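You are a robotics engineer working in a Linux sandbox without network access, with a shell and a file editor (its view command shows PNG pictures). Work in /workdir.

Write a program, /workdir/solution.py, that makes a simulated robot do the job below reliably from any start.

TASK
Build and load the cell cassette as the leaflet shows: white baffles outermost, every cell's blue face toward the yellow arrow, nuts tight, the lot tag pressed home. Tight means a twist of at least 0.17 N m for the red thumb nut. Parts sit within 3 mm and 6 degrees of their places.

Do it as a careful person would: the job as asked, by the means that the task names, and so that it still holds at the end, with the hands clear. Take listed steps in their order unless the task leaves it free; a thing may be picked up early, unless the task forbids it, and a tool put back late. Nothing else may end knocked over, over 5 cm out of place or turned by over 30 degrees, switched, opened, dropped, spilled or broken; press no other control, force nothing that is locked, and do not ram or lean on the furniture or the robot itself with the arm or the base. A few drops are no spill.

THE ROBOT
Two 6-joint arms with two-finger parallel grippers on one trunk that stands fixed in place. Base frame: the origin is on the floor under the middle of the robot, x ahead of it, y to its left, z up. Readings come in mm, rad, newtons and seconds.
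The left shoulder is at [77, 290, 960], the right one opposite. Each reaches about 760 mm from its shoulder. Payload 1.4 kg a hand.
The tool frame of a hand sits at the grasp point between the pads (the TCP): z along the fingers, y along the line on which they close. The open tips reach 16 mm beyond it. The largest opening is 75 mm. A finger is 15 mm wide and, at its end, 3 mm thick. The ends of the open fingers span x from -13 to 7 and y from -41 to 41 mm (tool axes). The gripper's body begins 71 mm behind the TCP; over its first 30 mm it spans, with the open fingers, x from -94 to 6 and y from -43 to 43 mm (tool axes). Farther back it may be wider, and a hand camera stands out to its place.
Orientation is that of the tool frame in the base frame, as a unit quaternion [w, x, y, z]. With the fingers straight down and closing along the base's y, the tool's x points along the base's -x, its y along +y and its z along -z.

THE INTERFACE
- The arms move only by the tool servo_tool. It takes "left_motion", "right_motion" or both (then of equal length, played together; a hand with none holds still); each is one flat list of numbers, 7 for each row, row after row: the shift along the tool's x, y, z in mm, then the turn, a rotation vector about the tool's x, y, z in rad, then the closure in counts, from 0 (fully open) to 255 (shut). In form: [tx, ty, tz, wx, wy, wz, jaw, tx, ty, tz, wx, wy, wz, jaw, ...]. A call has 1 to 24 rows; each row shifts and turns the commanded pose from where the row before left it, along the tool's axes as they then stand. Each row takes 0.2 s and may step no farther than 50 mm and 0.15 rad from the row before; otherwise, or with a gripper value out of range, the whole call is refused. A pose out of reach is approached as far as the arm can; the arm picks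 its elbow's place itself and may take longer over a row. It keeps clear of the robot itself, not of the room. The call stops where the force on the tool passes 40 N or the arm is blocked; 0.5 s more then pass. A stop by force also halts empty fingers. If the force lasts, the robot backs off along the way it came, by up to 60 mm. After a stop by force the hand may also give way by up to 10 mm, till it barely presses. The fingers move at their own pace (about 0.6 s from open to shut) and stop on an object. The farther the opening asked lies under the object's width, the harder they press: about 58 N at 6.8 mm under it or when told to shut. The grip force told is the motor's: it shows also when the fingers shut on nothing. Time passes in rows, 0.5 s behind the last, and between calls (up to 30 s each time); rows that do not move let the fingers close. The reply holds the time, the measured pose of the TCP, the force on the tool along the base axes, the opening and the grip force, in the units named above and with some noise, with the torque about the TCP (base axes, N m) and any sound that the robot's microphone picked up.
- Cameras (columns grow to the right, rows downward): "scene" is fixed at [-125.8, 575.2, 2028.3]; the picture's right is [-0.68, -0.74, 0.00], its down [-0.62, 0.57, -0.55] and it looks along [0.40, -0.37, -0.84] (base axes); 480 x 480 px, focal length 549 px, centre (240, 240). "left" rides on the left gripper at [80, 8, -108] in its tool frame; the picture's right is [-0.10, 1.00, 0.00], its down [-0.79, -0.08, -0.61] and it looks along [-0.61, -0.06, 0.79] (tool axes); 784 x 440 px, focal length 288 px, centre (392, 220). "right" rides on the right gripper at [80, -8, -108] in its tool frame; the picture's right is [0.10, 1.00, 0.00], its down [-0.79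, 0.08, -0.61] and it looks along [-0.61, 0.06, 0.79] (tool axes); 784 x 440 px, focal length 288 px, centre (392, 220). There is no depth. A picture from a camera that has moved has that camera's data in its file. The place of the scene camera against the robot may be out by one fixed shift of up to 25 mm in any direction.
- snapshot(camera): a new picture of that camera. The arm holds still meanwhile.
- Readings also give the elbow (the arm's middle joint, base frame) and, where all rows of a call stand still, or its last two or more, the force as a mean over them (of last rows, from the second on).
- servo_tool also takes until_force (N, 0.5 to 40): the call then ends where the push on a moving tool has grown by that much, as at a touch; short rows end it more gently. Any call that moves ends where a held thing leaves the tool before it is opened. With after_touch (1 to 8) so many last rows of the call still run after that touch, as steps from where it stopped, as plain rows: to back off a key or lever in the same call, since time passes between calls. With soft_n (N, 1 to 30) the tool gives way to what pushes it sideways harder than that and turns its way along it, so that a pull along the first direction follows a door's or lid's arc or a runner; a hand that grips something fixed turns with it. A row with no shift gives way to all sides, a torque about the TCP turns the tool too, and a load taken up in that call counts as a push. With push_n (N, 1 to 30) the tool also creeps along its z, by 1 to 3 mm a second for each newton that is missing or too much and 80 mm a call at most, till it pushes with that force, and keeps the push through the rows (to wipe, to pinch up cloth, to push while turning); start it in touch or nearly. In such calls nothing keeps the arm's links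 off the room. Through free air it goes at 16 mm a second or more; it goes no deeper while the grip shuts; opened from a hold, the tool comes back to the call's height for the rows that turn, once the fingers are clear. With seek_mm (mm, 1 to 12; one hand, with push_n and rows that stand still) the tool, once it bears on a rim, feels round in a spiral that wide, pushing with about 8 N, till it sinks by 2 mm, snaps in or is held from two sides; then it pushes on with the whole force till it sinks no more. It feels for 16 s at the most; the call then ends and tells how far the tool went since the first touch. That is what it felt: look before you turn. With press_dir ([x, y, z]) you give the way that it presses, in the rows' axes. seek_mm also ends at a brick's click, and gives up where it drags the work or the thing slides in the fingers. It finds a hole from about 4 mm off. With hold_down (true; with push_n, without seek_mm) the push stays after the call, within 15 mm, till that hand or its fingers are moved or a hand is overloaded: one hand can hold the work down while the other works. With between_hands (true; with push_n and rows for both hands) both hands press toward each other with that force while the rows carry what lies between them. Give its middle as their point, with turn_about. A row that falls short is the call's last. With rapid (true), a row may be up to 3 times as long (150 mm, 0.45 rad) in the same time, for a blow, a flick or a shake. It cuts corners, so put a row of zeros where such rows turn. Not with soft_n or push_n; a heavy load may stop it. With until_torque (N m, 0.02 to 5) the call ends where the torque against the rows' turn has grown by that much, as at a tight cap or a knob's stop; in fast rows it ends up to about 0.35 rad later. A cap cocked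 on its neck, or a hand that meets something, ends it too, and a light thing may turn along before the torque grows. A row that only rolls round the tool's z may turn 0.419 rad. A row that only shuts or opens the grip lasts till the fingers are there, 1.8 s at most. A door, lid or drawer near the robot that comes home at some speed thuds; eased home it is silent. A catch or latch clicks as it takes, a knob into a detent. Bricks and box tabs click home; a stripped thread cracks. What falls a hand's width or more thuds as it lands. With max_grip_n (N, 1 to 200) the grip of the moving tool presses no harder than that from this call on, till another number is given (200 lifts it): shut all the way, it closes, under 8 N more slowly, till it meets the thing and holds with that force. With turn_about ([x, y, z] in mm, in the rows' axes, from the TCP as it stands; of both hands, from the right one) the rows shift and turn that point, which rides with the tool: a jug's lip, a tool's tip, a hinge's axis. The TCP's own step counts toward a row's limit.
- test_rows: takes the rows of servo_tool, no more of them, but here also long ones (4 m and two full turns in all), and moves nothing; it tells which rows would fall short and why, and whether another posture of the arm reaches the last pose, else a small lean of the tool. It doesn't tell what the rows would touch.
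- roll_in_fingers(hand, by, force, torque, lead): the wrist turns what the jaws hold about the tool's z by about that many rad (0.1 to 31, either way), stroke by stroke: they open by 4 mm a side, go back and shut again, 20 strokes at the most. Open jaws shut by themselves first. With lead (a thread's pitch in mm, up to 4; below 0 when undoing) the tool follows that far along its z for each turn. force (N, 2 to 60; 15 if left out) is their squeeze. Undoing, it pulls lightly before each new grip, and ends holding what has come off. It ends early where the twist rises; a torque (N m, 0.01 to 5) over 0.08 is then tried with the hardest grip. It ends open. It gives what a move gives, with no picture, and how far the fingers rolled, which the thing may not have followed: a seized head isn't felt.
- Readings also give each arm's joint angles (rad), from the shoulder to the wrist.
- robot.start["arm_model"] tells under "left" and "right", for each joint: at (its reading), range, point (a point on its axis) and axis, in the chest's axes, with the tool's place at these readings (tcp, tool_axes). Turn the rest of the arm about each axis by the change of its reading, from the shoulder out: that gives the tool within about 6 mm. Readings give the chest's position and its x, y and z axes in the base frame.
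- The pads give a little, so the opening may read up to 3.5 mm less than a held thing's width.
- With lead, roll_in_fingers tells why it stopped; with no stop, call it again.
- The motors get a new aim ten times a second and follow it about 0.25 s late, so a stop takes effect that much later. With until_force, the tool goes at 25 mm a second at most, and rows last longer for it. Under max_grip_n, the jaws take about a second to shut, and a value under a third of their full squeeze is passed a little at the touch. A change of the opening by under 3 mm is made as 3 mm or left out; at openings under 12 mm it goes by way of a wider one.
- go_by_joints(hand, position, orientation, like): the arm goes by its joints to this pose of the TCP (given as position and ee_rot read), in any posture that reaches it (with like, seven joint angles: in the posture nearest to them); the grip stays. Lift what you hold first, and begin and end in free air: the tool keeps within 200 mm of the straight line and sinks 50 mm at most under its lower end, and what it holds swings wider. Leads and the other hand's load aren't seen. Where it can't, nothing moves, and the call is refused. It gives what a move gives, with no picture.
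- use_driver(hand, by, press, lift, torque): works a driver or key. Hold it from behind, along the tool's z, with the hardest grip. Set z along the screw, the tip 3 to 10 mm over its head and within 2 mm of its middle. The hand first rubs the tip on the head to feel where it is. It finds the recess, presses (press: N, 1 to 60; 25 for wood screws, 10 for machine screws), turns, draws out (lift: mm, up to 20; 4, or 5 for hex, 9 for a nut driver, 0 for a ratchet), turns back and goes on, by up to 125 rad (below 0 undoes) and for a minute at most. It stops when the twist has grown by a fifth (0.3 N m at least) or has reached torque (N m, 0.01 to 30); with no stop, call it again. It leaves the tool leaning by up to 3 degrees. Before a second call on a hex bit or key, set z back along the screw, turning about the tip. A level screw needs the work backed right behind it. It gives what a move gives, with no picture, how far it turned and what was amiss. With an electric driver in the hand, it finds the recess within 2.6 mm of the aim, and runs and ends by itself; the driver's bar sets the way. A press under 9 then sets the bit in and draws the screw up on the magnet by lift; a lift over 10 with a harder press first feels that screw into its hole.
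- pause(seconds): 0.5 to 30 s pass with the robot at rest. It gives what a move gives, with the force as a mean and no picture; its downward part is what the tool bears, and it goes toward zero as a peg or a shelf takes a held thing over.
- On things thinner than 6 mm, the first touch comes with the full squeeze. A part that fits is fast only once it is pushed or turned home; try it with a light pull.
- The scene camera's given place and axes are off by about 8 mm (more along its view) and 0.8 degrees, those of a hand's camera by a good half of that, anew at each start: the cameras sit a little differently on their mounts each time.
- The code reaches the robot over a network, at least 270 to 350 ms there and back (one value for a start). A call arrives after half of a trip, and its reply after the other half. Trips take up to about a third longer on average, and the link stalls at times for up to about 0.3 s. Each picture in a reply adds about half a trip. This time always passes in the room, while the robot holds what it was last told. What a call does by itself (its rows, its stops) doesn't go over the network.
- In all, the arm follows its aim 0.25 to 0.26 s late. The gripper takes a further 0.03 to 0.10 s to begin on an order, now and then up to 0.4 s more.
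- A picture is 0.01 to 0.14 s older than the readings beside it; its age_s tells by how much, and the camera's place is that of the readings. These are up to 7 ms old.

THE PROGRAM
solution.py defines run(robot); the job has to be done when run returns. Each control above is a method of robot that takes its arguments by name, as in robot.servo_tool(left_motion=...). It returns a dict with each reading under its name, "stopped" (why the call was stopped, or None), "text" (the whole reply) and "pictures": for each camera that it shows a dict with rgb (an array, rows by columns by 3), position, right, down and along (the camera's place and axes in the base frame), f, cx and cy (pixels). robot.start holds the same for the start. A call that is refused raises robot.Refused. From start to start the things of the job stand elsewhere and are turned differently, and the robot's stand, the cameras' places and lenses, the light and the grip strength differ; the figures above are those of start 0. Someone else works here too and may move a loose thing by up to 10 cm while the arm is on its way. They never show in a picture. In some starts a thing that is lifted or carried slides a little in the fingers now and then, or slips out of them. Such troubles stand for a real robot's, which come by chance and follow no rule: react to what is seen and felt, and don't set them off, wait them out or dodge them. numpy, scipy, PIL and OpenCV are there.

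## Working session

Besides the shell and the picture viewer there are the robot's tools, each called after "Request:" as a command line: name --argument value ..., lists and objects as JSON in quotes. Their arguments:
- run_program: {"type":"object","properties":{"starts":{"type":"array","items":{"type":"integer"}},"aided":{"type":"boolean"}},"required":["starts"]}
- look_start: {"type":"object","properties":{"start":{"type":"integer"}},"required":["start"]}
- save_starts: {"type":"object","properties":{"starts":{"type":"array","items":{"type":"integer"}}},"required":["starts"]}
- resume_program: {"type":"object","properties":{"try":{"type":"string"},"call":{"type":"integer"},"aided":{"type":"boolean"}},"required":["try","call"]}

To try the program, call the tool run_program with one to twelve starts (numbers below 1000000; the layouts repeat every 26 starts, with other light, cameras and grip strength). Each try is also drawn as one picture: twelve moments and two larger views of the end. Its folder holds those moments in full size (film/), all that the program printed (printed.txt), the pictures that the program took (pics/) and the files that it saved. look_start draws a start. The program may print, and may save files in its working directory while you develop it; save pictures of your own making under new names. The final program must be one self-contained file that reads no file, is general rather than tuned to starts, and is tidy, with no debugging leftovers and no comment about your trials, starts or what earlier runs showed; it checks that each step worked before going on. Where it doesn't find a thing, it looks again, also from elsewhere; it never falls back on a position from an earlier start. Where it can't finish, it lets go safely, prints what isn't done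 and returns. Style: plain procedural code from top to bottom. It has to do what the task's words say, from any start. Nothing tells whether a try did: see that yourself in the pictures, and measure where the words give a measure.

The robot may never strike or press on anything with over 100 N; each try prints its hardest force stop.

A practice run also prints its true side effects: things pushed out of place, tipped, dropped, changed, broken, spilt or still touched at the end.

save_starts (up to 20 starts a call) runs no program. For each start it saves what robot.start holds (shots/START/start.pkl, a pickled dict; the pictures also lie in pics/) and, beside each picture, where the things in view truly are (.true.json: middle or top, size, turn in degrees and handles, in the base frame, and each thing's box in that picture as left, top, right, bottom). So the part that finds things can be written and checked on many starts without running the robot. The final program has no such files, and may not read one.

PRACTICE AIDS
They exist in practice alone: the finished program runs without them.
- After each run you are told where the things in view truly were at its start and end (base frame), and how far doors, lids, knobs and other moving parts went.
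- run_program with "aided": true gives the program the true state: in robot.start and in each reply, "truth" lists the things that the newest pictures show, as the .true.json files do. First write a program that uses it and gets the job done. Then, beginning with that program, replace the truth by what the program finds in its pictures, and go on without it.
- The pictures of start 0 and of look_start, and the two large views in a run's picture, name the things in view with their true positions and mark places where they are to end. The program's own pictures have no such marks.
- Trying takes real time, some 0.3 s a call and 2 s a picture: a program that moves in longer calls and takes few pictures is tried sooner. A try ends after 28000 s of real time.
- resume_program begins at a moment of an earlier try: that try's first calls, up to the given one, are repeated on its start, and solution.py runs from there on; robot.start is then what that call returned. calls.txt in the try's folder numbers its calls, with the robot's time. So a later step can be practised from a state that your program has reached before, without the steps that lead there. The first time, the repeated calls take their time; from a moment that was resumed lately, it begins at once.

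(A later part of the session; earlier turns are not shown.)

```bash
cd /workdir && cat src/30_belief.py src/40_vision.py
```

```text
# ---------------------------------------------------------------- what is known, and how well

parent, local, shape, place_in_state = {}, {}, {}, {}
arm_error = {hand: np.zeros(15) for hand in HANDS}
joints, seen_from, table_colour, listed_mount = {}, {}, {}, {}
state = {"cov": np.zeros((0, 0))}
ARM_SPREAD = np.r_[np.full(6, 3.5 * DEG), np.full(3, 2 * DEG), spread(40, 0.5)]
ARM_MISFIT = spread(1.0, 0.2)


def joint_error(q, e):
    """By how much the links stand off the joint readings q, through offsets and sag."""
    upper, fore = math.sin(q[1]) - 0.5, math.sin(q[1] + q[2] - FOREARM_BEND) - 0.9
    return e[:6] + (0, e[6] * upper + e[7] * fore, e[8] * fore, 0, 0, 0)


def trunk_error(e):
    return shift(60, 0, 960) @ twist(e[9:]) @ shift(-60, 0, -960)


def true_tool(hand, q, error=None):
    """Where the TCP truly is at these joint readings."""
    e = arm_error[hand] if error is None else error
    return trunk_error(e) @ forward(hand, q + joint_error(q, e))


def joints_for(hand, tool):
    """The joint readings at which the TCP is truly at this pose."""
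    e = arm_error[hand]
    q = links = backward(hand, inverse(trunk_error(e)) @ tool @ inverse(local[hand]))
    for _ in range(3):
        q = links - joint_error(q, e)
    q[2] -= 5 * max(0.0, FOREARM_BEND + 0.08 - links[2])
    return q


def set_joints(hand, q):
    joints[hand] = q
    local[hand + " arm"] = true_tool(hand, q)


def world(name):
    return local[name] if parent[name] is None else world(parent[name]) @ local[name]


def lineage(name):
    return [] if name is None else [name] + lineage(parent[name])


def family(name):
    """The things that are modelled and ride on this one, itself included."""
    return [n for n in shape if name in lineage(n)]


def put(name, holder, pose, sigma=0.0, about=None):
    """Sets a thing's pose in its holder's frame and forgets what was known of it."""
    if name not in place_in_state:
        size, n = (15 if name.endswith(" arm") else 6), len(state["cov"])
        place_in_state[name] = slice(n, n + size)
        state["cov"] = np.pad(state["cov"], (0, size))
    parent[name], local[name] = holder, pose
    state["cov"][place_in_state[name], :] = state["cov"][:, place_in_state[name]] = 0
    loosen(name, sigma, about)


def loosen(name, sigma, about=None):
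    """Adds uncertainty to a thing, along its own axes or those of a frame given in the world."""
    part = place_in_state[name]
    added = np.eye(part.stop - part.start) * np.square(sigma)
    if about is not None:
        a = adjoint(inverse(world(name)) @ about)
        added = a @ added @ a.T
    state["cov"][part, part] += added


def loosen_on_table(name, mm, degrees):
    loosen(name, spread((mm, mm, 0.1), (0.03, 0.03, degrees)), shift(*world(name)[:3, 3]))


def remember():
    return dict(local), dict(arm_error), state["cov"].copy()


def restore(memory):
    local.update(memory[0])
    arm_error.update(memory[1])
    state["cov"] = memory[2].copy()


def nudge(step):
    for name, part in place_in_state.items():
        if name.endswith(" arm"):
            hand = name.split()[0]
            arm_error[hand] = arm_error[hand] + step[part]
            set_joints(hand, joints[hand])
        elif step[part].any():
            local[name] = local[name] @ twist(step[part])


def arm_jacobian(hand):
    back = inverse(local[hand + " arm"])
    columns = []
    for e in np.eye(15) * 1e-5:
        d = back @ true_tool(hand, joints[hand], arm_error[hand] + e)
        columns.append(np.r_[d[:3, 3], d[2, 1], d[0, 2], d[1, 0]] / 1e-5)
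    return np.array(columns).T


def arm_jacobians():
    return {hand + " arm": arm_jacobian(hand) for hand in HANDS}


def sensitivity(name, eye, arms):
    """How each number of the state moves a thing against a camera, as a twist in the thing's frame."""
    a, back = np.zeros((6, len(state["cov"]))), inverse(world(name))
    for sign, leaf in ((1, name), (-1, eye)):
        for node in lineage(leaf):
            block = sign * adjoint(back @ world(node))
            a[:, place_in_state[node]] += block @ arms[node] if node in arms else block
    return a


def tie(name, eye, arms):
    """Lets a thing's place on the table share the doubt about the camera that it was read from."""
    level, part = adjoint(inverse(world(name)) @ shift(*world(name)[:3, 3])), place_in_state[name]
    f = np.eye(len(state["cov"]))
    f[part] -= level @ np.diag([1, 1, 0, 0, 0, 1]) @ np.linalg.inv(level) @ sensitivity(name, eye, arms)
    state["cov"] = f @ state["cov"] @ f.T


def set_opening(hand, width):
    for k, name in ((1, " finger a"), (-1, " finger b")):
        local[hand + name] = shift(y=k * SIDE[hand] * width / 2)


def kind(name):
    return name.rstrip(" 0123456789")


def add(name, holder, pose, sigma=0.0, body=None):
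    shape[name] = body or MODELS[kind(name)]
    put(name, holder, pose, sigma)


def hand_over(name, holder, sigma):
    """Lets a thing ride on another holder, or on none, from where it is now."""
    put(name, holder, world(name) if holder is None else inverse(world(holder)) @ world(name), sigma)


def add_hand(hand):
    """Sets up an arm, whose errors may turn the tool by degrees but shift the TCP only a little."""
    s = SIDE[hand]
    put(hand + " arm", None, np.eye(4), ARM_SPREAD)
    set_joints(hand, backward(hand, tool_at(400, 220 * s, 860)))
    cov, slope = state["cov"][-15:, -15:], arm_jacobian(hand)[:3]
    cov -= cov @ slope.T @ np.linalg.solve(slope @ cov @ slope.T + 7 ** 2 * np.eye(3), slope @ cov)
    put(hand, hand + " arm", np.eye(4))
    put(hand + " eye", hand, listed_mount[hand], spread((5, 5, 7), 0.6))
    add(hand + " finger a", hand, np.eye(4), body=finger_model(s))
    add(hand + " finger b", hand, np.eye(4), body=finger_model(-s))
    add(hand + " carriage", hand + " finger a", np.eye(4), body=model([(box(-50, 10, -37 * s, 23 * s, -77, -62), None)]))
    add(hand + " body", hand, np.eye(4), body=model([(box(-94, 9, -43, 43, -240, -73), None)], step=5))
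    add(hand + " camera", hand + " eye", np.eye(4), body=model([(box(-12, 12, -70, 12, -26, -2), None)]))


# ---------------------------------------------------------------- pictures

def camera_pose(picture):
    u, _, v = np.linalg.svd(np.array([picture["right"], picture["down"], picture["along"]]).T)
    return frame(u @ v, picture["position"])


def distances(mask):
    return cv2.distanceTransform((~mask).astype(np.uint8), cv2.DIST_L2, 3)


def learn_table_colour(view):
    """The bare table has the commonest of the bright colours in the work area."""
    spots = np.array(list(itertools.product(range(340, 640, 8), range(-480, 480, 8), [TABLE])))
    uv = project(view, carry(inverse(world(view["hand"] + " eye")), spots)).astype(int)
    uv = uv[in_picture(view, uv)]
    pixels = view["image"][uv[:, 1], uv[:, 0]]
    pixels = pixels[pixels[:, 1:].min(1) > 0.6 * np.percentile(pixels[:, 1:].min(1), 95)]
    table_colour[view["hand"]] = np.median(pixels[pixels[:, 2] >= pixels[:, 0]], 0)


def colour_masks(view):
    """Sorts the pixels by their colour against that of the table, in the order of COLOURS."""
    c = np.log((view["image"] + 8) / (table_colour[view["hand"]] + 8))
    light, warm, green = c.mean(2), c[..., 0] - c[..., 2], c[..., 1] - (c[..., 0] + c[..., 2]) / 2
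    bare = (abs(warm) < 0.12) & (abs(green) < 0.07) & (light > -0.6)
    nearby = [cv2.blur(cv2.blur(layer.astype(np.float32), (81, 81)), (81, 81)) for layer in (light * bare, bare)]
    light = light - nearby[0] / (nearby[1] + 0.01)
    neutral = (warm > 0.1) & (warm < 0.75) & (abs(green) < 0.2)
    return [(light < -0.75) | (neutral & (light < -0.08)), neutral & (light > -0.08), (green > 0.2) & (warm < 0.1),
            (warm > 0.8) & (green < -0.2), (warm > 0.9) & (green > 0.2),
            (light < -0.4) & (warm < 0.05) & (green < -0.05), bare, neutral]


def make_view(hand, picture, width):
    """Takes in a picture: the distance of each pixel to edges of eight directions and to each colour."""
    image = cv2.GaussianBlur(picture["rgb"].astype(np.float32), (0, 0), 0.7)
    view = {"hand": hand, "image": image, "width": width, "f": picture["f"],
            "centre": np.array([picture["cx"], picture["cy"]]) - 0.5,
            "joints": backward(hand, camera_pose(picture) @ inverse(listed_mount[hand]))}
    stand_at(view)
    if hand not in table_colour:
        learn_table_colour(view)
    view["floor"] = 0.35 * float(table_colour[hand].mean())
    scale = (1 / (cv2.blur(image.mean(2), (5, 5)) + view["floor"]))[..., None] / 4
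    gx, gy = cv2.Sobel(image, cv2.CV_32F, 1, 0) * scale, cv2.Sobel(image, cv2.CV_32F, 0, 1) * scale
    view["faint"] = max(0.03, 3 * float(np.median(np.sqrt((gx ** 2 + gy ** 2).sum(2)))))
    edges = cv2.Canny((gx * 4000).astype(np.int16), (gy * 4000).astype(np.int16),
                      2400 * view["faint"], 4000 * view["faint"], L2gradient=True) > 0
    angle = np.arctan2(2 * (gx * gy).sum(2), (gx ** 2 - gy ** 2).sum(2))[edges]
    maps = []
    for k in range(8):
        alike = edges.copy()
        alike[edges] = abs(wrap(angle - k * math.pi / 4)) < 0.75
        maps.append(distances(alike))
    view["maps"] = np.array(maps + [distances(mask) for mask in colour_masks(view)])
    return view


def stand_at(view):
    """Puts the arm where it took the picture. Its unmodelled error fades as the posture changes."""
    hand = view["hand"]
    kept = math.exp(-norm(view["joints"] - seen_from.get(hand, 9)) / 0.6)
    part = place_in_state[hand]
    state["cov"][part, :] *= kept
    state["cov"][:, part] *= kept
    local[hand] = twist(untwist(local[hand]) * kept)
    loosen(hand, ARM_MISFIT * math.sqrt(1.02 - kept ** 2))
    seen_from[hand] = view["joints"]
    set_joints(hand, view["joints"])
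    set_opening(hand, view["width"])


def project(view, points):
    return points[..., :2] / np.maximum(points[..., 2:], 5) * view["f"] + view["centre"]


def tangents(points, along):
    t = along[..., :2] * points[..., 2:] - points[..., :2] * along[..., 2:]
    return t / (norm(t)[..., None] + 1e-9)


def in_picture(view, uv, border=4):
    height, width = view["image"].shape[:2]
    return (uv[..., 0] > border) & (uv[..., 0] < width - border - 1) & (uv[..., 1] > border) \
        & (uv[..., 1] < height - border - 1)


def behind(body, points, eye, margin):
    """Which points a model hides from the eye, all in the model's frame."""
    hidden = np.zeros(len(points), bool)
    with np.errstate(divide="ignore", invalid="ignore"):
        ends = (np.array([body["low"] - 2, body["high"] + 2])[:, None] - points) / (eye - points)
        near = np.flatnonzero(np.maximum(ends.min(0).max(1), 0) < np.minimum(ends.max(0).min(1), 1))
        points = points[near]
        for planes in body["planes"] if len(near) else ():
            rate = planes[:, :3] @ (eye - points).T
            t = (margin - planes[:, 3:] - planes[:, :3] @ points.T) / rate
            hidden[near] |= np.where(rate < 0, t, 0).max(0).clip(0) < np.where(rate >= 0, t, 1).min(0).clip(None, 1)
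    return hidden


def unhidden(name, points, eye, blockers):
    """The indices of those points of a thing that none of the blockers hides from the point eye."""
    k, pose = np.arange(len(points)), world(name)
    for other in blockers:
        if len(k):
            back = inverse(world(other))
            k = k[~behind(shape[other], carry(back @ pose, points[k]), carry(back, eye), -0.05 if other == name else 0.7)]
    return k


def exposed(name, eye, blockers, view=None):
    """The edge samples of a thing that show from the point eye, and the colour probes beside them."""
    m, pose = shape[name], world(name)
    rays = carry(inverse(pose), eye) - m["at"]
    facing = (m["normals"] * rays[:, None]).sum(2) / norm(rays)[:, None]
    k = np.flatnonzero(np.where(m["smooth"], facing.prod(1) < 0, facing.max(1) > 0))
    if view:
        points = carry(inverse(world(view["hand"] + " eye")) @ pose, m["at"][k])
        k = k[(points[:, 2] > 15) & in_picture(view, project(view, points))]
    k = k[unhidden(name, m["at"][k], eye, blockers)]
    painted = (m["paint"][k] >= 0) & (facing[k] > 0.2)
    probes = m["probes"][k][painted]
    shown = unhidden(name, probes, eye, blockers)
    return {"at": m["at"][k], "along": m["along"][k], "probes": probes[shown], "paint": m["paint"][k][painted][shown]}


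def visible(view, name):
    return exposed(name, world(view["hand"] + " eye")[:3, 3], shape, view)


def closeness(view, sample, rots, ats, blur, ignored=None):
    """For many poses in the camera's frame: how near the samples fall to fitting edges and colours."""
    rots = rots.transpose(0, 2, 1).astype(np.float32)
    points = sample["at"].astype(np.float32) @ rots + ats[:, None].astype(np.float32)
    t = tangents(points, sample["along"].astype(np.float32) @ rots)
    direction = np.round(np.arctan2(t[..., 0], -t[..., 1]) * 8 / math.pi).astype(int) % 8
    probes = sample["probes"].astype(np.float32) @ rots + ats[:, None].astype(np.float32)
    scores = []
    for where, layer in ((points, direction), (probes, 8 + sample["paint"])):
        if where.shape[1]:
            uv = project(view, where).round().astype(int)
            usable = in_picture(view, uv, 0)
            u, v = uv[..., 0] * usable, uv[..., 1] * usable
            if ignored is not None:
                usable &= ~ignored[v, u]
            scores.append(np.where(usable, 1 / (1 + (view["maps"][layer, v, u] / blur) ** 2), 0.3).mean(1))
    return np.mean(scores, 0)


def thinned(sample, count):
    edge = rng.permutation(len(sample["at"]))[:count]
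    probe = rng.permutation(len(sample["paint"]))[:count // 2]
    return {key: values[edge if key in ("at", "along") else probe] for key, values in sample.items()}


def gathered(pose, samples):
    """The samples of several things in one frame."""
    parts = []
    for name, s in samples.items():
        m = inverse(pose) @ world(name)
        parts.append((carry(m, s["at"]), s["along"] @ m[:3, :3].T, carry(m, s["probes"]), s["paint"]))
    return dict(zip(("at", "along", "probes", "paint"), map(np.concatenate, zip(*parts))))


def search(view, sample, seen, cov):
    """The twist within the uncertainty cov that lays the samples best onto the picture."""
    values, vectors = np.linalg.eigh(cov)
    root = vectors * np.sqrt(values.clip(0))
    sample = thinned(sample, 240)
    start = project(view, carry(seen, sample["at"]))
    reach = math.sqrt(sum(np.median(norm(project(view, carry(seen @ twist(c), sample["at"])) - start)) ** 2
                          for c in root.T))
    count = int(min(1200, 100 + 50 * reach))
    best, size = np.zeros((1, 6)), 1.2
    while size * reach > 0.7:
        draws = np.r_[best, best[rng.integers(len(best), size=count)] + size * rng.normal(size=(count, 6))]
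        steps = draws @ root.T
        score = closeness(view, sample, seen[:3, :3] @ Rotation.from_rotvec(steps[:, 3:]).as_matrix(),
                          carry(seen, steps[:, :3]), max(1.5, 0.3 * size * reach)) - 0.003 * (draws ** 2).sum(1)
        best = draws[np.argsort(-score)[:count // 16]]
        size *= 0.65
    return root @ best[0]


def edge_offsets(view, uv, t, reach):
    """Looks across each projected edge for the nearest good step in the picture: offset and strength."""
    n = np.c_[-t[:, 1], t[:, 0]]
    s = np.arange(-2 * reach - 1.5, 2 * reach + 1.6, 0.5)
    strip = 0
    for aside in (-1.2, 0, 1.2):
        at = ((uv + aside * t)[:, None] + s[:, None] * n[:, None]).astype(np.float32)
        strip = strip + cv2.remap(view["image"], at, None, cv2.INTER_LINEAR, borderMode=cv2.BORDER_REPLICATE) / 3
    rise = norm(strip[:, 4:] - strip[:, :-4])
    strength = rise[:, 1:-1] / (strip[:, 3:-3].mean(2) + view["floor"]) / view["faint"]
    peak = (rise[:, 1:-1] > rise[:, :-2]) & (rise[:, 1:-1] >= rise[:, 2:]) & (strength > 0.8)
    merit = peak * np.sqrt(strength) * np.exp(-0.5 * (s[3:-3] / reach) ** 2)
    i, j = np.arange(len(uv)), merit.argmax(1)
    a, b, c = rise[i, j], rise[i, j + 1], rise[i, j + 2]
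    return s[j + 3] + 0.25 * (a - c) / np.minimum(a - 2 * b + c, -1e-6), strength[i, j] * peak[i, j]


def evidence(view, sample, seen, reach):
    """What the edges say about a thing's pose: information matrix, pull, and how well they agree."""
    points, along = carry(seen, sample["at"]), sample["along"] @ seen[:3, :3].T
    uv, t = project(view, points), tangents(points, along)
    length = norm(project(view, points + along) - uv)
    offset, strength = edge_offsets(view, uv, t, reach)
    n = np.c_[-t[:, 1], t[:, 0]]
    pull = np.c_[n, -(n * points[:, :2]).sum(1) / points[:, 2]] * view["f"] / points[:, 2:] @ seen[:3, :3]
    jac = np.c_[pull, np.cross(sample["at"], pull)]
    weight = np.minimum(length / 12, 1) * np.minimum(strength / 3, 1) / (1 + (offset / (0.6 * reach)) ** 2) ** 2 / 0.3
    agree = length @ ((strength > 0) & (abs(offset) < 1.1)) / length.sum()
    return jac.T @ (jac * weight[:, None]), jac.T @ (weight * offset), agree, length.sum()


def fit(view, names):
    """Fits things that move together, the first leading, and updates the state.

    Returns for each: the share of its edges that are met, that of its colours, and its edges' length.
    """
    hand = view["hand"]
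    eye = hand + " eye"
    result = {name: (0.0, 0.0, 0.0) for name in names}
    arms = arm_jacobians()
    samples = {name: visible(view, name) for name in names}
    sample = gathered(world(names[0]), samples)
    if len(sample["at"]) < 8:
        return result
    cov = state["cov"]
    a = sensitivity(names[0], eye, arms)
    doubt = a @ cov @ a.T + np.diag(spread(0.05, 0.01) ** 2)
    moved = cov @ a.T @ np.linalg.solve(doubt, search(view, sample, inverse(world(eye)) @ world(names[0]), doubt))
    nudge(moved)
    for i, reach in enumerate((3.0, 2.2, 1.6, 1.2, 1.2)):
        if i in (0, 3):
            samples = {name: s for name in names for s in [visible(view, name)] if len(s["at"]) > 3}
            slopes = {name: sensitivity(name, eye, arms) for name in samples}
        info, pull = np.zeros_like(cov), np.zeros(len(cov))
        for name, s in samples.items():
            seen = inverse(world(eye)) @ world(name)
            h, g, agree, length = evidence(view, s, seen, reach)
            info += slopes[name].T @ h @ slopes[name]
            pull += slopes[name].T @ g
            uv = project(view, carry(seen, s["probes"])).round().astype(int)
            k = in_picture(view, uv, 0)
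            coloured = (view["maps"][8 + s["paint"][k], uv[k, 1], uv[k, 0]] < 1.2).mean() if k.sum() > 3 else agree
            result[name] = (agree, coloured, length)
        used = np.flatnonzero(info.any(0))
        info = info[np.ix_(used, used)]
        gain = cov[:, used] @ np.linalg.inv(np.eye(len(used)) + info @ cov[np.ix_(used, used)])
        step = gain @ (pull[used] + info @ moved[used]) - moved
        nudge(step)
        moved += step
    cov = cov - gain @ info @ cov[used]
    state["cov"] = (cov + cov.T) / 2
    return result
```

```bash
cd /workdir && cat src/45_find.py src/50_motion.py src/55_survey.py
```

```text
# ---------------------------------------------------------------- finding things on the table

LYING = {"tag": shift(z=8.3) @ turn(Y, math.pi / 2) @ shift(z=-6.5)}
PLATES = [f"cell {k}" for k in range(1, 8)] + ["baffle 1", "baffle 2"]
CONTENTS = {"rack": {name: shift(PITCH * (k - 4), 0, 8) for k, name in enumerate(PLATES)},
            "stand": {"end plate 1": shift(-27, 0, 8), "end plate 2": shift(27, 0, 8)}}
THINGS = ["base", "rack", "stand", "comb 1", "comb 2", "bar", "nut 1", "nut 2", "tag", "block"]
leaflet = []


def rating(result):
    """The agreement of edges and colours over several things, and the length of their edges in pixels."""
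    edges, colours, length = np.array(list(result.values())).T
    return (edges + colours) @ length / (2 * length.sum() + 1e-6), length.sum()


def confirm(view, names, least=0.6):
    """Fits things and keeps the result only if it is good. Returns None if too little of them shows."""
    memory = remember()
    quality, length = rating(fit(view, names))
    if quality < least or length < 25:
        restore(memory)
    return None if length < 25 else quality >= least


def taken_pixels(view, but):
    """The part of the picture that known things and the hands take up."""
    mask = np.zeros(view["image"].shape[:2], np.uint8)
    for name in set(shape) - set(but):
        for solid in shape[name]["solids"]:
            points = carry(inverse(world(view["hand"] + " eye")) @ world(name), solid)
            if points[:, 2].min() > 5:
                cv2.fillConvexPoly(mask, cv2.convexHull(project(view, points).round().astype(np.int32)), 1)
    return cv2.dilate(mask, np.ones((3, 3))) > 0


def table_points(view, uv, height):
    """Where the rays through these pixels meet the level planes at these heights."""
    camera = world(view["hand"] + " eye")
    rays = np.c_[(uv - view["centre"]) / view["f"], np.ones(len(uv))] @ camera[:3, :3].T
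    return camera[:3, 3] + rays * ((height - camera[2, 3]) / np.minimum(rays[:, 2], -1e-3))[:, None]


def likely_places(view, sample, taken):
    """The few places (x, y, yaw) on the table at which the samples best explain the free pixels."""
    back = inverse(world(view["hand"] + " eye"))
    places = []
    for colour in np.unique(sample["paint"]):
        pixels = np.argwhere((view["maps"][8 + colour] == 0) & ~taken)[:, ::-1]
        probes = sample["probes"][sample["paint"] == colour]
        probes = probes[rng.integers(len(probes), size=len(pixels))]
        at = table_points(view, pixels, TABLE + probes[:, 2])
        k = np.flatnonzero((at[:, 0] > 200) & (at[:, 0] < 800) & (abs(at[:, 1]) < 750))
        if len(k) > 5:
            k, yaw = rng.choice(k, 3000), rng.uniform(-math.pi, math.pi, 3000)
            off = (probes[k, 0] + 1j * probes[k, 1]) * np.exp(1j * yaw)
            places.append(np.c_[at[k, 0] - off.real, at[k, 1] - off.imag, yaw])
    if not places:
        return []
    places, sample = np.concatenate(places), thinned(sample, 160)
    radius = norm(sample["at"][:, :2]).max()
    size = max(0.06 * radius, 2.5)
    for count in (40, 24, 12, 8, 5):
        rots = back[:3, :3] @ Rotation.from_rotvec(np.outer(places[:, 2], UP)).as_matrix()
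        ats = carry(back, np.c_[places[:, :2], np.full(len(places), TABLE)])
        score, best = closeness(view, sample, rots, ats, max(1.5, 0.6 * size), taken), []
        while len(best) < count and score.max() > 0:
            best.append(places[score.argmax()])
            apart = norm(places[:, :2] - best[-1][:2]) + radius * abs(wrap(places[:, 2] - best[-1][2]))
            score[apart < 6 + 0.08 * radius] = 0
        places = np.repeat(best, 60, 0)
        places[np.arange(len(places)) % 60 > 0] += rng.normal(size=(59 * len(best), 3)) * (size, size, size / radius)
        size *= 0.65
    return best + [place + (0, 0, math.pi) for place in best[:2]]


def stands_free(view, name):
    """The share of bare table among the free pixels just round a thing."""
    outline = taken_pixels(view, set(shape) - set(family(name))).astype(np.uint8)
    ring = (cv2.dilate(outline, np.ones((9, 9))) > cv2.dilate(outline, np.ones((5, 5)))) & ~taken_pixels(view, ())
    return (view["maps"][8 + COLOURS.index("table")][ring] < 1.2).mean() if ring.any() else 0.0


def find(view, name):
    """Searches the whole picture for a thing on the table, together with what it holds."""
    known, memory, holder = name in shape, remember(), parent.get(name)
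    if not known:
        add(name, None, np.eye(4))
        for part, pose in CONTENTS.get(name, {}).items():
            add(part, name, pose, spread((0.3, 1.5, 0.2), (0.1, 0.7, 0.3)))
    names = [name] + [n for n in family(name) if n != name]
    rest = LYING.get(kind(name), np.eye(4))
    put(name, None, rest)
    sample = gathered(np.eye(4), {n: exposed(n, (0, 0, 1e6), names) for n in names})
    whole = norm(sample["along"]).sum()
    fresh, best, arms = remember(), (0.0, None), arm_jacobians()
    for x, y, yaw in likely_places(view, sample, taken_pixels(view, names)):
        restore(fresh)
        put(name, None, on_table(x, y, yaw) @ rest)
        tie(name, view["hand"] + " eye", arms)
        loosen_on_table(name, 4, 250 / norm(sample["at"][:, :2]).max())
        quality, length = rating(fit(view, names))
        share = length / whole * norm(world(name)[:3, 3] - world(view["hand"] + " eye")[:3, 3]) / view["f"]
        free = stands_free(view, name)
        note("find", name, x, y, yaw / DEG, quality, share, free)
        if quality > 0.8 and share > 0.45 and free > 0.65 and quality + 0.3 * free > best[0]:
            best = quality + 0.3 * free, remember()
    if best[1]:
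        restore(best[1])
    elif known:
        parent[name] = holder
        restore(memory)
    else:
        restore(fresh)
        for n in names:
            del shape[n]
    return bool(best[1])


def take_in(view):
    """Sets the camera by the known things in its picture, the clearest first. Returns what was confirmed."""
    roots = [name for name in shape if parent[name] is None]
    eye = world(view["hand"] + " eye")[:3, 3]
    size = {name: len(visible(view, name)["at"]) / norm(world(name)[:3, 3] - eye) for name in roots}
    return {name: confirm(view, [name] + [n for n in family(name) if n != name])
            for name in sorted(roots, key=size.get, reverse=True)}


def mark_leaflet(view):
    """Notes where something white that is no part stands on the table, as the leaflet does."""
    white = (view["maps"][8 + COLOURS.index("white")] == 0) & ~taken_pixels(view, ())
    white = cv2.morphologyEx(white.astype(np.uint8), cv2.MORPH_OPEN, np.ones((5, 5))) > 0
    feet = table_points(view, np.argwhere(white & (view["maps"][8 + COLOURS.index("table")] < 4))[:, ::-1], TABLE)
    leaflet.extend(feet[(feet[:, 0] > 560) & (feet[:, 0] < 860) & (abs(feet[:, 1]) < 450), :2])


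# ---------------------------------------------------------------- moving the arms

PLAY = np.array([5.5, 13, 6, 6, 8, 6]) / 1000
aim, meant, taut, droop, closure, opening, held = {}, {}, {}, {}, {}, {}, {}


def read_pose(reply, hand):
    w, x, y, z = reply[hand + "_ee_rot"]
    return frame(Rotation.from_quat([x, y, z, w]).as_matrix(), reply[hand + "_position"])


def read(reply):
    state["reply"] = reply
    for hand in HANDS:
        set_joints(hand, backward(hand, read_pose(reply, hand)))
        opening[hand] = reply[hand + "_grip_width"]
        set_opening(hand, opening[hand])


def lose_aim(hand):
    """Takes the commanded pose to be where the hand is, as after a stop."""
    aim[hand], meant[hand] = forward(hand, joints[hand]), joints[hand]
    taut[hand], droop[hand] = np.zeros(6), np.zeros(6)


def stride(a, b):
    """The length of a step between two poses, a turn counting as an arc of 300 mm radius."""
    step = untwist(inverse(a) @ b)
    return max(norm(step[:3]), 300 * norm(step[3:]))


def between(a, b, count):
    """Poses on the straight way from a to b, ending with b."""
    step = untwist(inverse(a) @ b)
    return [a @ twist(step * (k + 1) / count) for k in range(count)]


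def send(robot, poses, **options):
    """Plays commanded poses, as many for each hand. Returns why it was stopped, or None."""
    rows = {hand: [] for hand in poses}
    for goals in zip(*poses.values()):
        count = int(max(stride(aim[hand], goal) for hand, goal in zip(poses, goals)) / 44) + 1
        for hand, goal in zip(poses, goals):
            for pose in between(aim[hand], goal, count):
                rows[hand] += untwist(inverse(aim[hand]) @ pose).tolist() + [closure[hand]]
                aim[hand] = pose
    for first in range(0, max(map(len, rows.values())), 24 * 7):
        read(robot.servo_tool(**{hand + "_motion": rows[hand][first:first + 24 * 7] for hand in rows}, **options))
        if state["reply"]["stopped"]:
            note("stopped", state["reply"]["stopped"])
            for hand in poses:
                lose_aim(hand)
            break
    return state["reply"]["stopped"]


def densified(way, step=0.03):
    pieces = [np.linspace(a, b, int(abs(b - a).max() / step) + 2)[1:] for a, b in zip(way, way[1:])]
    return np.concatenate([way[:1]] + pieces)


def led(hand, q):
    """The pose to command for these joints: each is led by its friction play, the way it moves."""
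    moves = (q - meant[hand]) * taut[hand] > 0
    moves |= abs(q - meant[hand]) > 0.002
    taut[hand], meant[hand] = np.where(moves, np.sign(q - meant[hand]), taut[hand]), np.where(moves, q, meant[hand])
    return forward(hand, meant[hand] + taut[hand] * PLAY + droop[hand])


def follow(robot, paths, pace=26.0, **options):
    """Moves one or both hands along joint paths, easing in and out, at most pace mm a row."""
    ways, lengths, poses = {}, {}, {}
    for hand, path in paths.items():
        ways[hand] = densified(np.array([meant[hand]] + list(path)))
        tools = [forward(hand, q) for q in ways[hand]]
        lengths[hand] = np.cumsum([0] + [stride(a, b) + 1e-9 for a, b in zip(tools, tools[1:])])
    progress = np.cumsum([0.4] + [1] * math.ceil(max(length[-1] for length in lengths.values()) / pace) + [0.4])
    for hand, way in ways.items():
        rows = [np.interp(progress / progress[-1] * lengths[hand][-1], lengths[hand], column) for column in way.T]
        poses[hand] = [led(hand, q) for q in np.transpose(rows)]
    return send(robot, poses, **options)


def straight(hand, start, end):
    """The joint path that takes the TCP along a straight line between two true poses."""
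    return [joints_for(hand, pose) for pose in between(start, end, int(stride(start, end) / 10) + 1)]


def slide(robot, hand, pose, pace=10.0, **options):
    return follow(robot, {hand: straight(hand, true_tool(hand, meant[hand]) @ local[hand], pose)}, pace, **options)


def learn_droop(hand):
    """What the joints miss in free air is made up for in the next move."""
    miss = untwist(inverse(forward(hand, joints[hand])) @ forward(hand, meant[hand]))
    miss[3:] -= miss[3:].clip(-0.002, 0.002) / 2
    change = backward(hand, forward(hand, joints[hand]) @ twist(miss)) - joints[hand]
    droop[hand] = (droop[hand] + change).clip(-0.06, 0.06)


def arrive(robot, hand, pose, within=0.5, tries=4):
    """Comes to a pose from a short run-up above it, so that friction acts on each joint as before.

    This is repeated until the readings say that the TCP is there.
    """
    end = joints_for(hand, pose)
    run_up = end - joints_for(hand, shift(z=8) @ pose)
    run_up = np.where(run_up < 0, -1, 1) * abs(run_up).clip(0.012, 0.04)
    for _ in range(tries):
        back = [led(hand, q) for q in np.linspace(meant[hand], end - run_up, 3)[1:]]
        if send(robot, {hand: back + [led(hand, end - run_up * k) for k in (1, 0.7, 0.4, 0.15, 0, 0)]}):
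            return
        learn_droop(hand)
        miss = untwist(inverse(world(hand)) @ pose)
        note("arrive", hand, miss * (1, 1, 1, 1e3, 1e3, 1e3))
        if norm(miss[:3]) < within and norm(miss[3:]) < within / 150 + 0.003:
            return


def set_jaws(robot, hand, width, **options):
    closure[hand] = float(np.clip(255 * (1 - width / 75), 0, 255))
    send(robot, {hand: [aim[hand]] * 2}, **options)


# ---------------------------------------------------------------- keeping clear

CHEST = np.array([[(-200, -420, 860), (135, 420, 965)], [(-200, -120, 0), (100, 120, 965)]], float)


def obstacles(hand, ignored=()):
    """All that a hand must not run into: for each thing its inverse pose and its boxes."""
    room = [(inverse(world(name)), shape[name]["boxes"]) for name in shape
            if hand not in lineage(name) and name not in ignored]
    feet = np.array(leaflet).reshape(-1, 2)
    for y in range(-450, 450, 30):
        x = feet[abs(feet[:, 1] - y - 15) < 15, 0]
        if len(x) > 20:
            room.append((turn(Y, -0.2) @ shift(-np.median(x), -y, -TABLE), np.array([[(0, -10, 0), (90, 40, 400)]])))
    return [(back, boxes, boxes.min((0, 1)) - 25, boxes.max((0, 1)) + 25) for back, boxes in room + [(np.eye(4), CHEST)]]


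def hand_points(hand, width):
    """Points on a hand at this opening and on what it holds, in the tool's frame."""
    set_opening(hand, width)
    points = [carry(inverse(world(hand)) @ world(name), shape[name]["skin"]) for name in family(hand)]
    set_opening(hand, opening[hand])
    return np.concatenate(points)


def gap(points, room):
    """The least distance of the points from the table and the obstacles, up to 25 mm."""
    least = min(25.0, points[:, 2].min() - TABLE)
    middle = (points.min(0) + points.max(0)) / 2
    radius = norm(points.max(0) - middle)
    for back, boxes, low, high in room:
        centre = carry(back, middle)
        if norm(centre - centre.clip(low, high)) < radius:
            near = carry(back, points)
            near = near[((near > low) & (near < high)).all(1), None]
            if len(near):
                least = min(least, norm(near - near.clip(boxes[:, 0], boxes[:, 1])).min())
    return least


def route(hand, end):
    """The shortest of some arched joint paths that keeps clear of the room, else the clearest."""
    start, room = joints[hand], obstacles(hand)
    points = hand_points(hand, opening[hand])
    ends = [true_tool(hand, q) for q in (start, end)]
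    gaps = [gap(carry(pose, points), room) for pose in ends]
    best = -np.inf, None
    for rise, fold in ((0, 0), (0.08, 0), (0.16, 0), (0.1, 0.4), (0.27, 0), (0.22, 0.4), (0.4, 0.2), (0.3, 0.8)):
        arch = np.array([0, -rise - fold * 0.55, fold, rise - fold * 0.45, 0, 0])
        way = [(q + arch).clip(np.minimum(LOWEST, q), np.maximum(HIGHEST, q)) for q in (start, end)] + [end]
        spare = 0.0
        for q in densified(np.array([start] + way), 0.05):
            pose = true_tool(hand, q)
            needed = min([18.0] + [g - 2 + 0.2 * norm(pose[:3, 3] - e[:3, 3]) for g, e in zip(gaps, ends)])
            spare = min(spare, gap(carry(pose, points), room) - needed)
            if spare <= best[0]:
                break
        if spare > best[0]:
            best = spare, way
        if spare == 0:
            break
    if best[0] < 0:
        note("tight route", hand, best[0])
    return best[1]


def travel(robot, hand, pose):
    stopped = follow(robot, {hand: route(hand, joints_for(hand, pose))})
    if not stopped:
        learn_droop(hand)
    return stopped


# ---------------------------------------------------------------- looking round

LOOKOUTS = [(270, 90, 980, -10, 5), (450, 180, 980, -5, 25), (300, 340, 990, 0, 5), (400, 480, 980, -10, 20)]


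def picture(robot, hand):
    return make_view(hand, robot.snapshot(camera=hand)["pictures"][hand], opening[hand])


def mirrored(hand, x, y, z, azimuth, lean):
    return tool_at(x, y * SIDE[hand], z, azimuth * SIDE[hand] * DEG, lean * DEG)


def park(robot, hand):
    """Takes a hand out to its own side, unless it is there."""
    if world(hand)[1, 3] * SIDE[hand] < 400 or world(hand)[2, 3] < 900:
        travel(robot, hand, mirrored(hand, 330, 460, 970, 0, 5))


def wake(robot):
    """Sets up both arms and finds each camera's mount from the fingers in its first picture."""
    for hand in HANDS:
        listed_mount[hand] = inverse(read_pose(robot.start, hand)) @ camera_pose(robot.start["pictures"][hand])
        add_hand(hand)
    read(robot.start)
    for hand in HANDS:
        lose_aim(hand)
        closure[hand] = 0.0
        fit(make_view(hand, robot.start["pictures"][hand], opening[hand]), [hand + " finger a", hand + " finger b"])


def survey(robot):
    """Looks over the table with both hands, and again from other places while something is missing."""
    for attempt in range(4):
        for hand in HANDS:
            park(robot, OTHER[hand])
            set_jaws(robot, hand, 0)
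            for lookout in LOOKOUTS:
                travel(robot, hand, mirrored(hand, *lookout + rng.uniform(-1, 1, 5) * (30, 70, 15, 25, 8) * (attempt > 0)))
                view = picture(robot, hand)
                confirmed = take_in(view)
                for name in THINGS:
                    if name not in shape and (name == "base" or "base" in shape):
                        find(view, name)
                if any(confirmed.values()):
                    mark_leaflet(view)
                trace(view, "survey")
                if attempt and all(name in shape for name in THINGS):
                    return True
        if all(name in shape for name in THINGS):
            return True
    return False
```

```bash
cd /workdir && cat build.py dev/hooks.py dev/st.py dev/lib.py dev/mock.py dev/replay_survey.py
```

```text
import glob,sys
src=''.join(open(f).read() for f in sorted(glob.glob('src/*.py')))
src+=open('dev/hooks.py').read()
if len(sys.argv)>1: src+='\n'+open(sys.argv[1]).read()
src+='''
_run=run
def run(robot):
    import traceback
    try: _run(_R(robot))
    except Exception: print(traceback.format_exc()[-900:]); note(traceback.format_exc())
'''
compile(src,'solution.py','exec'); open('solution.py','w').write(src)


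# DEV
import pickle, time, os
_log=open('log.txt','w'); _n=[0]; _calls=[0]
np.set_printoptions(precision=2,suppress=True,linewidth=200)
def note(*a):
    print(_calls[0],state.get('reply',{}).get('time_s'),*[round(float(x),2) if isinstance(x,(float,np.floating)) else x for x in a],file=_log,flush=True)
_DICTS=('parent','local','place_in_state','arm_error','joints','seen_from','table_colour','listed_mount','aim','meant','taut','droop','closure','opening','held')
def _dump():
    g=globals(); d={k:dict(g[k]) for k in _DICTS}; d['shape']=list(shape); d['leaflet']=np.float32(leaflet)
    d['state']={k:(v if k!='reply' else {a:b for a,b in v.items() if a not in('pictures','arm_model')}) for k,v in state.items()}
    for k in g.get('_EXTRA',()): d[k]=g[k]
    return d
def _load(d):
    g=globals()
    if 'left body' not in shape:
        listed_mount.update(d['listed_mount'])
        for h in HANDS: add_hand(h)
    for k in _DICTS: g[k].clear(); g[k].update(d[k])
    for n in list(shape):
        if n not in d['shape']: del shape[n]
    for n in d['shape']:
        if n not in shape: shape[n]=MODELS[kind(n)]
    leaflet[:]=list(d['leaflet']); state.clear(); state.update(d['state'])
    for k in g.get('_EXTRA',()):
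        if k in d: g[k].clear(); (g[k].extend if isinstance(g[k],list) else g[k].update)(d[k])
def checkpoint(label):
    note('CHECKPOINT',label); pickle.dump(_dump(),open(f'cp_{_calls[0]:04d}_{label.replace(" ","")}.pkl','wb'))
_mv=make_view
def make_view(hand,pic,width):
    import gzip
    d=_dump(); d['pic']={k:v for k,v in pic.items() if k!='rgb'}; d['args']=(hand,width); d['leaflet']=d['leaflet'][:0]
    with gzip.open(f'st_{_calls[0]:04d}_{hand}.gz','wb',1) as f: pickle.dump(d,f)
    v=_mv(hand,pic,width); v['rgb']=pic['rgb']; v['call']=_calls[0]; return v
def trace(view,label=''):
    im=cv2.resize(view['rgb'],None,fx=2,fy=2,interpolation=cv2.INTER_CUBIC); im=(255*(im/max(1,np.percentile(view['rgb'],99.5))).clip(0,1)**.7).astype(np.uint8)
    for i,n in enumerate(n for n in shape if n.split()[0] not in HANDS):
        uv=project(view,carry(inverse(world(view['hand']+' eye'))@world(n),visible(view,n)['at']))
        for u,v in uv: cv2.circle(im,(int(((u+.5)*2-.5)*16),int(((v+.5)*2-.5)*16)),14,[(255,0,0),(0,255,0),(255,0,255)][i%3],-1,cv2.LINE_AA,4)
    im=im[::-1,::-1,::-1].copy(); cv2.putText(im,f"{view['call']} {view['hand']} {label}",(8,30),0,1,(0,255,255),2)
    cv2.imwrite(f"ov_{view['call']:04d}.jpg",im,[cv2.IMWRITE_JPEG_QUALITY,85])
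class _R:
    def __init__(s,r): s.r=r; s.start=r.start; s.Refused=r.Refused
    def __getattr__(s,k):
        def f(**kw):
            o=getattr(s.r,k)(**kw); _calls[0]+=1
            if o.get('truth'): state['truth']=o['truth']
            extra=[l for l in o['text'].split('\n') if l and not l.startswith(('left','right','chest','time_s','truth'))]
            if extra and k!='snapshot': note('TEXT',k,' | '.join(extra)[:400])
            return o
        return f
import glob,pickle,gzip,sys,time,os,json
_src=''.join(open(f).read() for f in sorted(glob.glob('/workdir/src/*.py')))
exec(compile(_src,'src','exec'))
_h=open('/workdir/dev/hooks.py').read()
exec(_h[_h.index('_DICTS'):_h.index('def checkpoint')]); exec(open('/workdir/dev/lib.py').read().split('\n',2)[2])
def cp(run,label):
    _load(pickle.load(open(sorted(glob.glob(f'/workdir/runs/{run}/cp_*_{label}.pkl'))[-1],'rb')))
def st(run,call):
    f=glob.glob(f'/workdir/runs/{run}/st_{call:04d}_*.gz')[0]; d=pickle.load(gzip.open(f)); _load(d); h,w=d['args']
    pic=dict(d['pic']); off=int(open(f'/workdir/runs/{run}/offset').read()) if os.path.exists(f'/workdir/runs/{run}/offset') else 0
    pic['rgb']=cv2.imread(f'/workdir/runs/{run}/pics/{call+off:03d}_{h}.png')[...,::-1].copy(); v=make_view(h,pic,w); v['rgb']=pic['rgb']; return v
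def where(n):
    m=world(n)@inverse(LYING.get(kind(n),np.eye(4))); return (*m[:2,3].round().astype(int).tolist(),round(heading(m)/DEG))
import pickle,sys,time,glob,json,os
for _f in sorted(glob.glob('/workdir/src/[1-4]*.py')): exec(compile(open(_f).read(),_f,'exec'))
np.set_printoptions(precision=2,suppress=True,linewidth=170)
def overlay(view,rgb,names,scale=2):
    im=cv2.resize(rgb,None,fx=scale,fy=scale,interpolation=cv2.INTER_CUBIC); im=(255*(im/max(1,np.percentile(rgb,99.5))).clip(0,1)**.7).astype(np.uint8)
    for i,n in enumerate(names):
        uv=project(view,carry(inverse(world(view['hand']+' eye'))@world(n),visible(view,n)['at']))
        for u,v in uv: cv2.circle(im,(int(((u+.5)*scale-.5)*16),int(((v+.5)*scale-.5)*16)),int(8*scale),[(255,0,0),(0,255,0),(255,0,255)][i%3],-1,cv2.LINE_AA,4)
    return im[::-1,::-1].copy()
def sheet(ims,out,cols=1):
    ims=list(ims)
    while len(ims)%cols: ims.append(ims[0]*0)
    cv2.imwrite(out,np.vstack([np.hstack(ims[i:i+cols]) for i in range(0,len(ims),cols)])[...,::-1])
def reset(st):
    for d in(parent,local,shape,place_in_state,joints,seen_from,table_colour): d.clear()
    state['cov']=np.zeros((0,0)); leaflet.clear()
    for h in HANDS: arm_error[h]=np.zeros(15)
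    import types; wake(types.SimpleNamespace(start=st))
def start(k): return pickle.load(open(f'/workdir/shots/{k%26}/start.pkl','rb'))
PAL=np.array([(70,70,70),(255,255,255),(0,200,150),(255,0,0),(255,255,0),(0,0,255),(150,200,230)],np.uint8)
def maskpic(v):
    im=np.zeros(v['image'].shape,np.uint8)
    for i in(0,6,1,5,2,3,4): im[v['maps'][8+i]==0]=PAL[i]
    return im[::-1,::-1]
VERB=0
def note(*a):
    if VERB: print(*[round(float(x),2) if isinstance(x,(float,np.floating)) else x for x in a])
import sys,os,pickle,glob
os.makedirs('/tmp/mock',exist_ok=True); os.chdir('/tmp/mock')
exec(compile(open('/workdir/solution.py').read(),'solution.py','exec'))
st=pickle.load(open('/workdir/shots/0/start.pkl','rb')); S=pickle.load(open('/workdir/runs/012_start0/log.pkl','rb'))
class M:
    start=st; Refused=KeyError; n=0
    P={h:read_pose(st,h) for h in HANDS}; w={h:75. for h in HANDS}
    def rep(s):
        o={'stopped':None,'text':'','time_s':0}
        for h in HANDS:
            q=Rotation.from_matrix(s.P[h][:3,:3]).as_quat(); o[h+'_position']=s.P[h][:3,3]; o[h+'_ee_rot']=q[[3,0,1,2]]; o[h+'_grip_width']=s.w[h]
        return o
    def servo_tool(s,**k):
        for h in HANDS:
            R=np.array(k.get(h+'_motion',[])).reshape(-1,7); assert len(R)<=24
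            for r in R: assert norm(r[:3])<=50 and norm(r[3:6])<=.15,r; s.P[h]=s.P[h]@twist(r[:6]); s.w[h]=75*(1-r[6]/255)
        return s.rep()
    def pause(s,**k): return s.rep()
    def snapshot(s,camera):
        s.n+=1; return {'text':'','pictures':{camera:S[(2,3,1,0)[s.n%4-1]+4*(camera=='right')]}}
run(M())
exec(open('/workdir/dev/st.py').read())
VERB=int(sys.argv[1])
for run in sys.argv[2:]:
    k=int(run.split('start')[1]); s0=start(k); reset(s0)
    for f in sorted(glob.glob(f'runs/{run}/st_*.gz'))[2:10]:
        d=pickle.load(gzip.open(f)); h,w=d['args']; pic=dict(d['pic']); pic['rgb']=cv2.imread(f'runs/{run}/pics/{int(f.split("_")[-2]):03d}_{h}.png')[...,::-1].copy()
        view=make_view(h,pic,w); c=take_in(view)
        for name in THINGS:
            if name not in shape and (name == "base" or "base" in shape): find(view, name)
    T={t['name']:t for f in glob.glob(f'shots/{k}/pics/*.true.json') for t in (lambda j:j if isinstance(j,list) else j['things'])(json.load(open(f)))}
    print(k,{n:where(n) for n in THINGS if n in shape},'base err',(carry(world('base'),(-13,0,0))[:2]-T['cassette base']['centre'][:2]).round(),[(arm_error[h][:6]/DEG).round(1) for h in HANDS])
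```

```bash
cd /workdir && ls runs; ls runs/013_start0 runs/013_start0/pics; cat runs/013_start0/calls.txt | cut -c1-150 | head -50; cat exp/e6.py exp/e7.py
```

```text
003_start1
004_start0
005_start0
006_start0
007_start0
008_start0
009_start0
009_start1
009_start2
010_start0
010_start1
011_start0
011_start1
012_start0
012_start11
012_start13
012_start14
012_start15
012_start22
012_start3
012_start8
013_start0
013_start1
013_start2
013_start3
014_start0
runs/013_start0:
calls.txt
cp_0018_survey.pkl
film
film.png
log.txt
ov_0003.jpg
ov_0005.jpg
ov_0007.jpg
ov_0009.jpg
ov_0012.jpg
ov_0014.jpg
ov_0016.jpg
ov_0018.jpg
pics
printed.txt
solution.py
st_0000_left.gz
st_0000_right.gz
st_0003_left.gz
st_0005_left.gz
st_0007_left.gz
st_0009_left.gz
st_0012_right.gz
st_0014_right.gz
st_0016_right.gz
st_0018_right.gz
st_0029_left.gz
st_0033_left.gz
st_0037_left.gz
st_0041_left.gz
st_0045_left.gz
st_0049_left.gz
st_0053_left.gz
st_0057_left.gz
st_0061_left.gz
st_0065_left.gz
st_0069_left.gz
st_0073_left.gz

runs/013_start0/pics:
000_left.json
000_left.png
000_right.json
000_right.png
000_scene.json
000_scene.png
003_left.json
003_left.png
006_left.json
006_left.png
009_left.json
009_left.png
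011_left.json
011_left.png
015_right.json
015_right.png
018_right.json
018_right.png
020_right.json
020_right.png
023_right.json
023_right.png
026_left.json
026_left.png
028_left.json
028_left.png
030_left.json
030_left.png
036_left.json
036_left.png
041_left.json
041_left.png
046_left.json
046_left.png
051_left.json
051_left.png
055_left.json
055_left.png
060_left.json
060_left.png
065_left.json
065_left.png
069_left.json
069_left.png
074_left.json
074_left.png
079_left.json
079_left.png
084_left.json
084_left.png
088_left.json
088_left.png
1 2.3 s servo_tool
2 4.2 s servo_tool
3 4.5 s snapshot
4 15.9 s servo_tool
5 16.3 s snapshot
6 21.0 s servo_tool
7 21.5 s snapshot
8 25.2 s servo_tool
9 25.5 s snapshot
10 28.0 s servo_tool
11 32.5 s servo_tool
12 32.9 s snapshot
13 37.7 s servo_tool
14 38.0 s snapshot
15 41.8 s servo_tool
16 42.2 s snapshot
17 45.7 s servo_tool
18 46.1 s snapshot
19 51.8 s servo_tool
20 52.1 s snapshot
21 53.7 s pause
22 54.1 s snapshot
23 55.7 s pause
24 56.0 s snapshot
25 57.6 s pause
26 58.6 s servo_tool
27 59.7 s servo_tool
28 60.8 s servo_tool
29 61.2 s snapshot
30 62.6 s servo_tool
31 63.7 s servo_tool
32 64.8 s servo_tool
33 65.2 s snapshot
34 66.8 s servo_tool
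35 67.9 s servo_tool
36 68.9 s servo_tool
37 69.3 s snapshot
38 70.7 s servo_tool
39 71.8 s servo_tool
40 72.9 s servo_tool
41 73.3 s snapshot
42 74.7 s servo_tool
43 75.7 s servo_tool
44 76.8 s servo_tool
45 77.2 s snapshot
46 78.6 s servo_tool
47 79.7 s servo_tool
48 80.7 s servo_tool
49 81.1 s snapshot
50 82.5 s servo_tool
def run(robot):
    wake(robot); print(survey(robot)); checkpoint('survey')
    h='left'; travel(robot,h,world('base')@shift(-60*np.sign(-heading(world('base'))),0,150)@inverse(frame(world('base')[:3,:3],(0,0,0)))@tool_at(0,0,0,0,30*DEG))
    for i in range(3):
        a=read_pose(state['reply'],h); p=robot.snapshot(camera=h)['pictures'][h]; b=camera_pose(p)@inverse(nominal_mount(h))
        if not i: a0=a
        note('rest',untwist(inverse(a0)@a)*[1,1,1,1e3,1e3,1e3],untwist(inverse(a0)@b)*[1,1,1,1e3,1e3,1e3]); read(robot.pause(seconds=.5))
    T0=world(h)
    for i in range(12):
        T=T0@twist(rng.normal(size=6)*spread(2,.4))
        for j in range(3):
            settle(robot,h,T,tries=1); note('settle',i,j,untwist(inverse(world(h))@T)*[1,1,1,1e3,1e3,1e3])
        A=inverse(world('base'))@world(h); v=picture(robot,h); r=fit(v,['base']); note('vis',r['base'][0],untwist(inverse(A)@inverse(world('base'))@world(h))*[1,1,1,1e3,1e3,1e3])
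def run(robot):
    for hand in HANDS:
        add_hand(hand, backward(hand, read_pose(robot.start, hand))); lose_aim(hand); closure[hand]=0.
    read(robot.start); h='left'; L=[]
    travel(robot,h,tool_at(420,110,900,0,25*DEG))
    def go(tag,poses):
        send(robot,{h:poses}); r=state['reply']; L.append((tag,aim[h],read_pose(r,h),np.array(r[h+'_joint angles'])[[0,1,3,4,5,6]],r['time_s'],r[h+'_ft_force']))
    for i in range(8): go('zero1',[aim[h]])
    for i in range(5): go('zero6',[aim[h]]*6)
    A=aim[h]
    for i in range(8): go('updown',between(A,shift(z=30)@A,2)+between(shift(z=30)@A,A,4)); go('updown+',[A]*3)
    for i in range(8): go('updownslow',between(A,shift(z=30)@A,2)+between(shift(z=30)@A,A,15)); go('updownslow+',[A]*3)
    for i in range(30): go('z',[shift(z=-.5)@aim[h]]*3)
    for i in range(40): go('y',[shift(y=.5)@aim[h]]*3)
    for i in range(40): go('x',[shift(x=-.5)@aim[h]]*3)
    pickle.dump(L,open('log.pkl','wb'))
```

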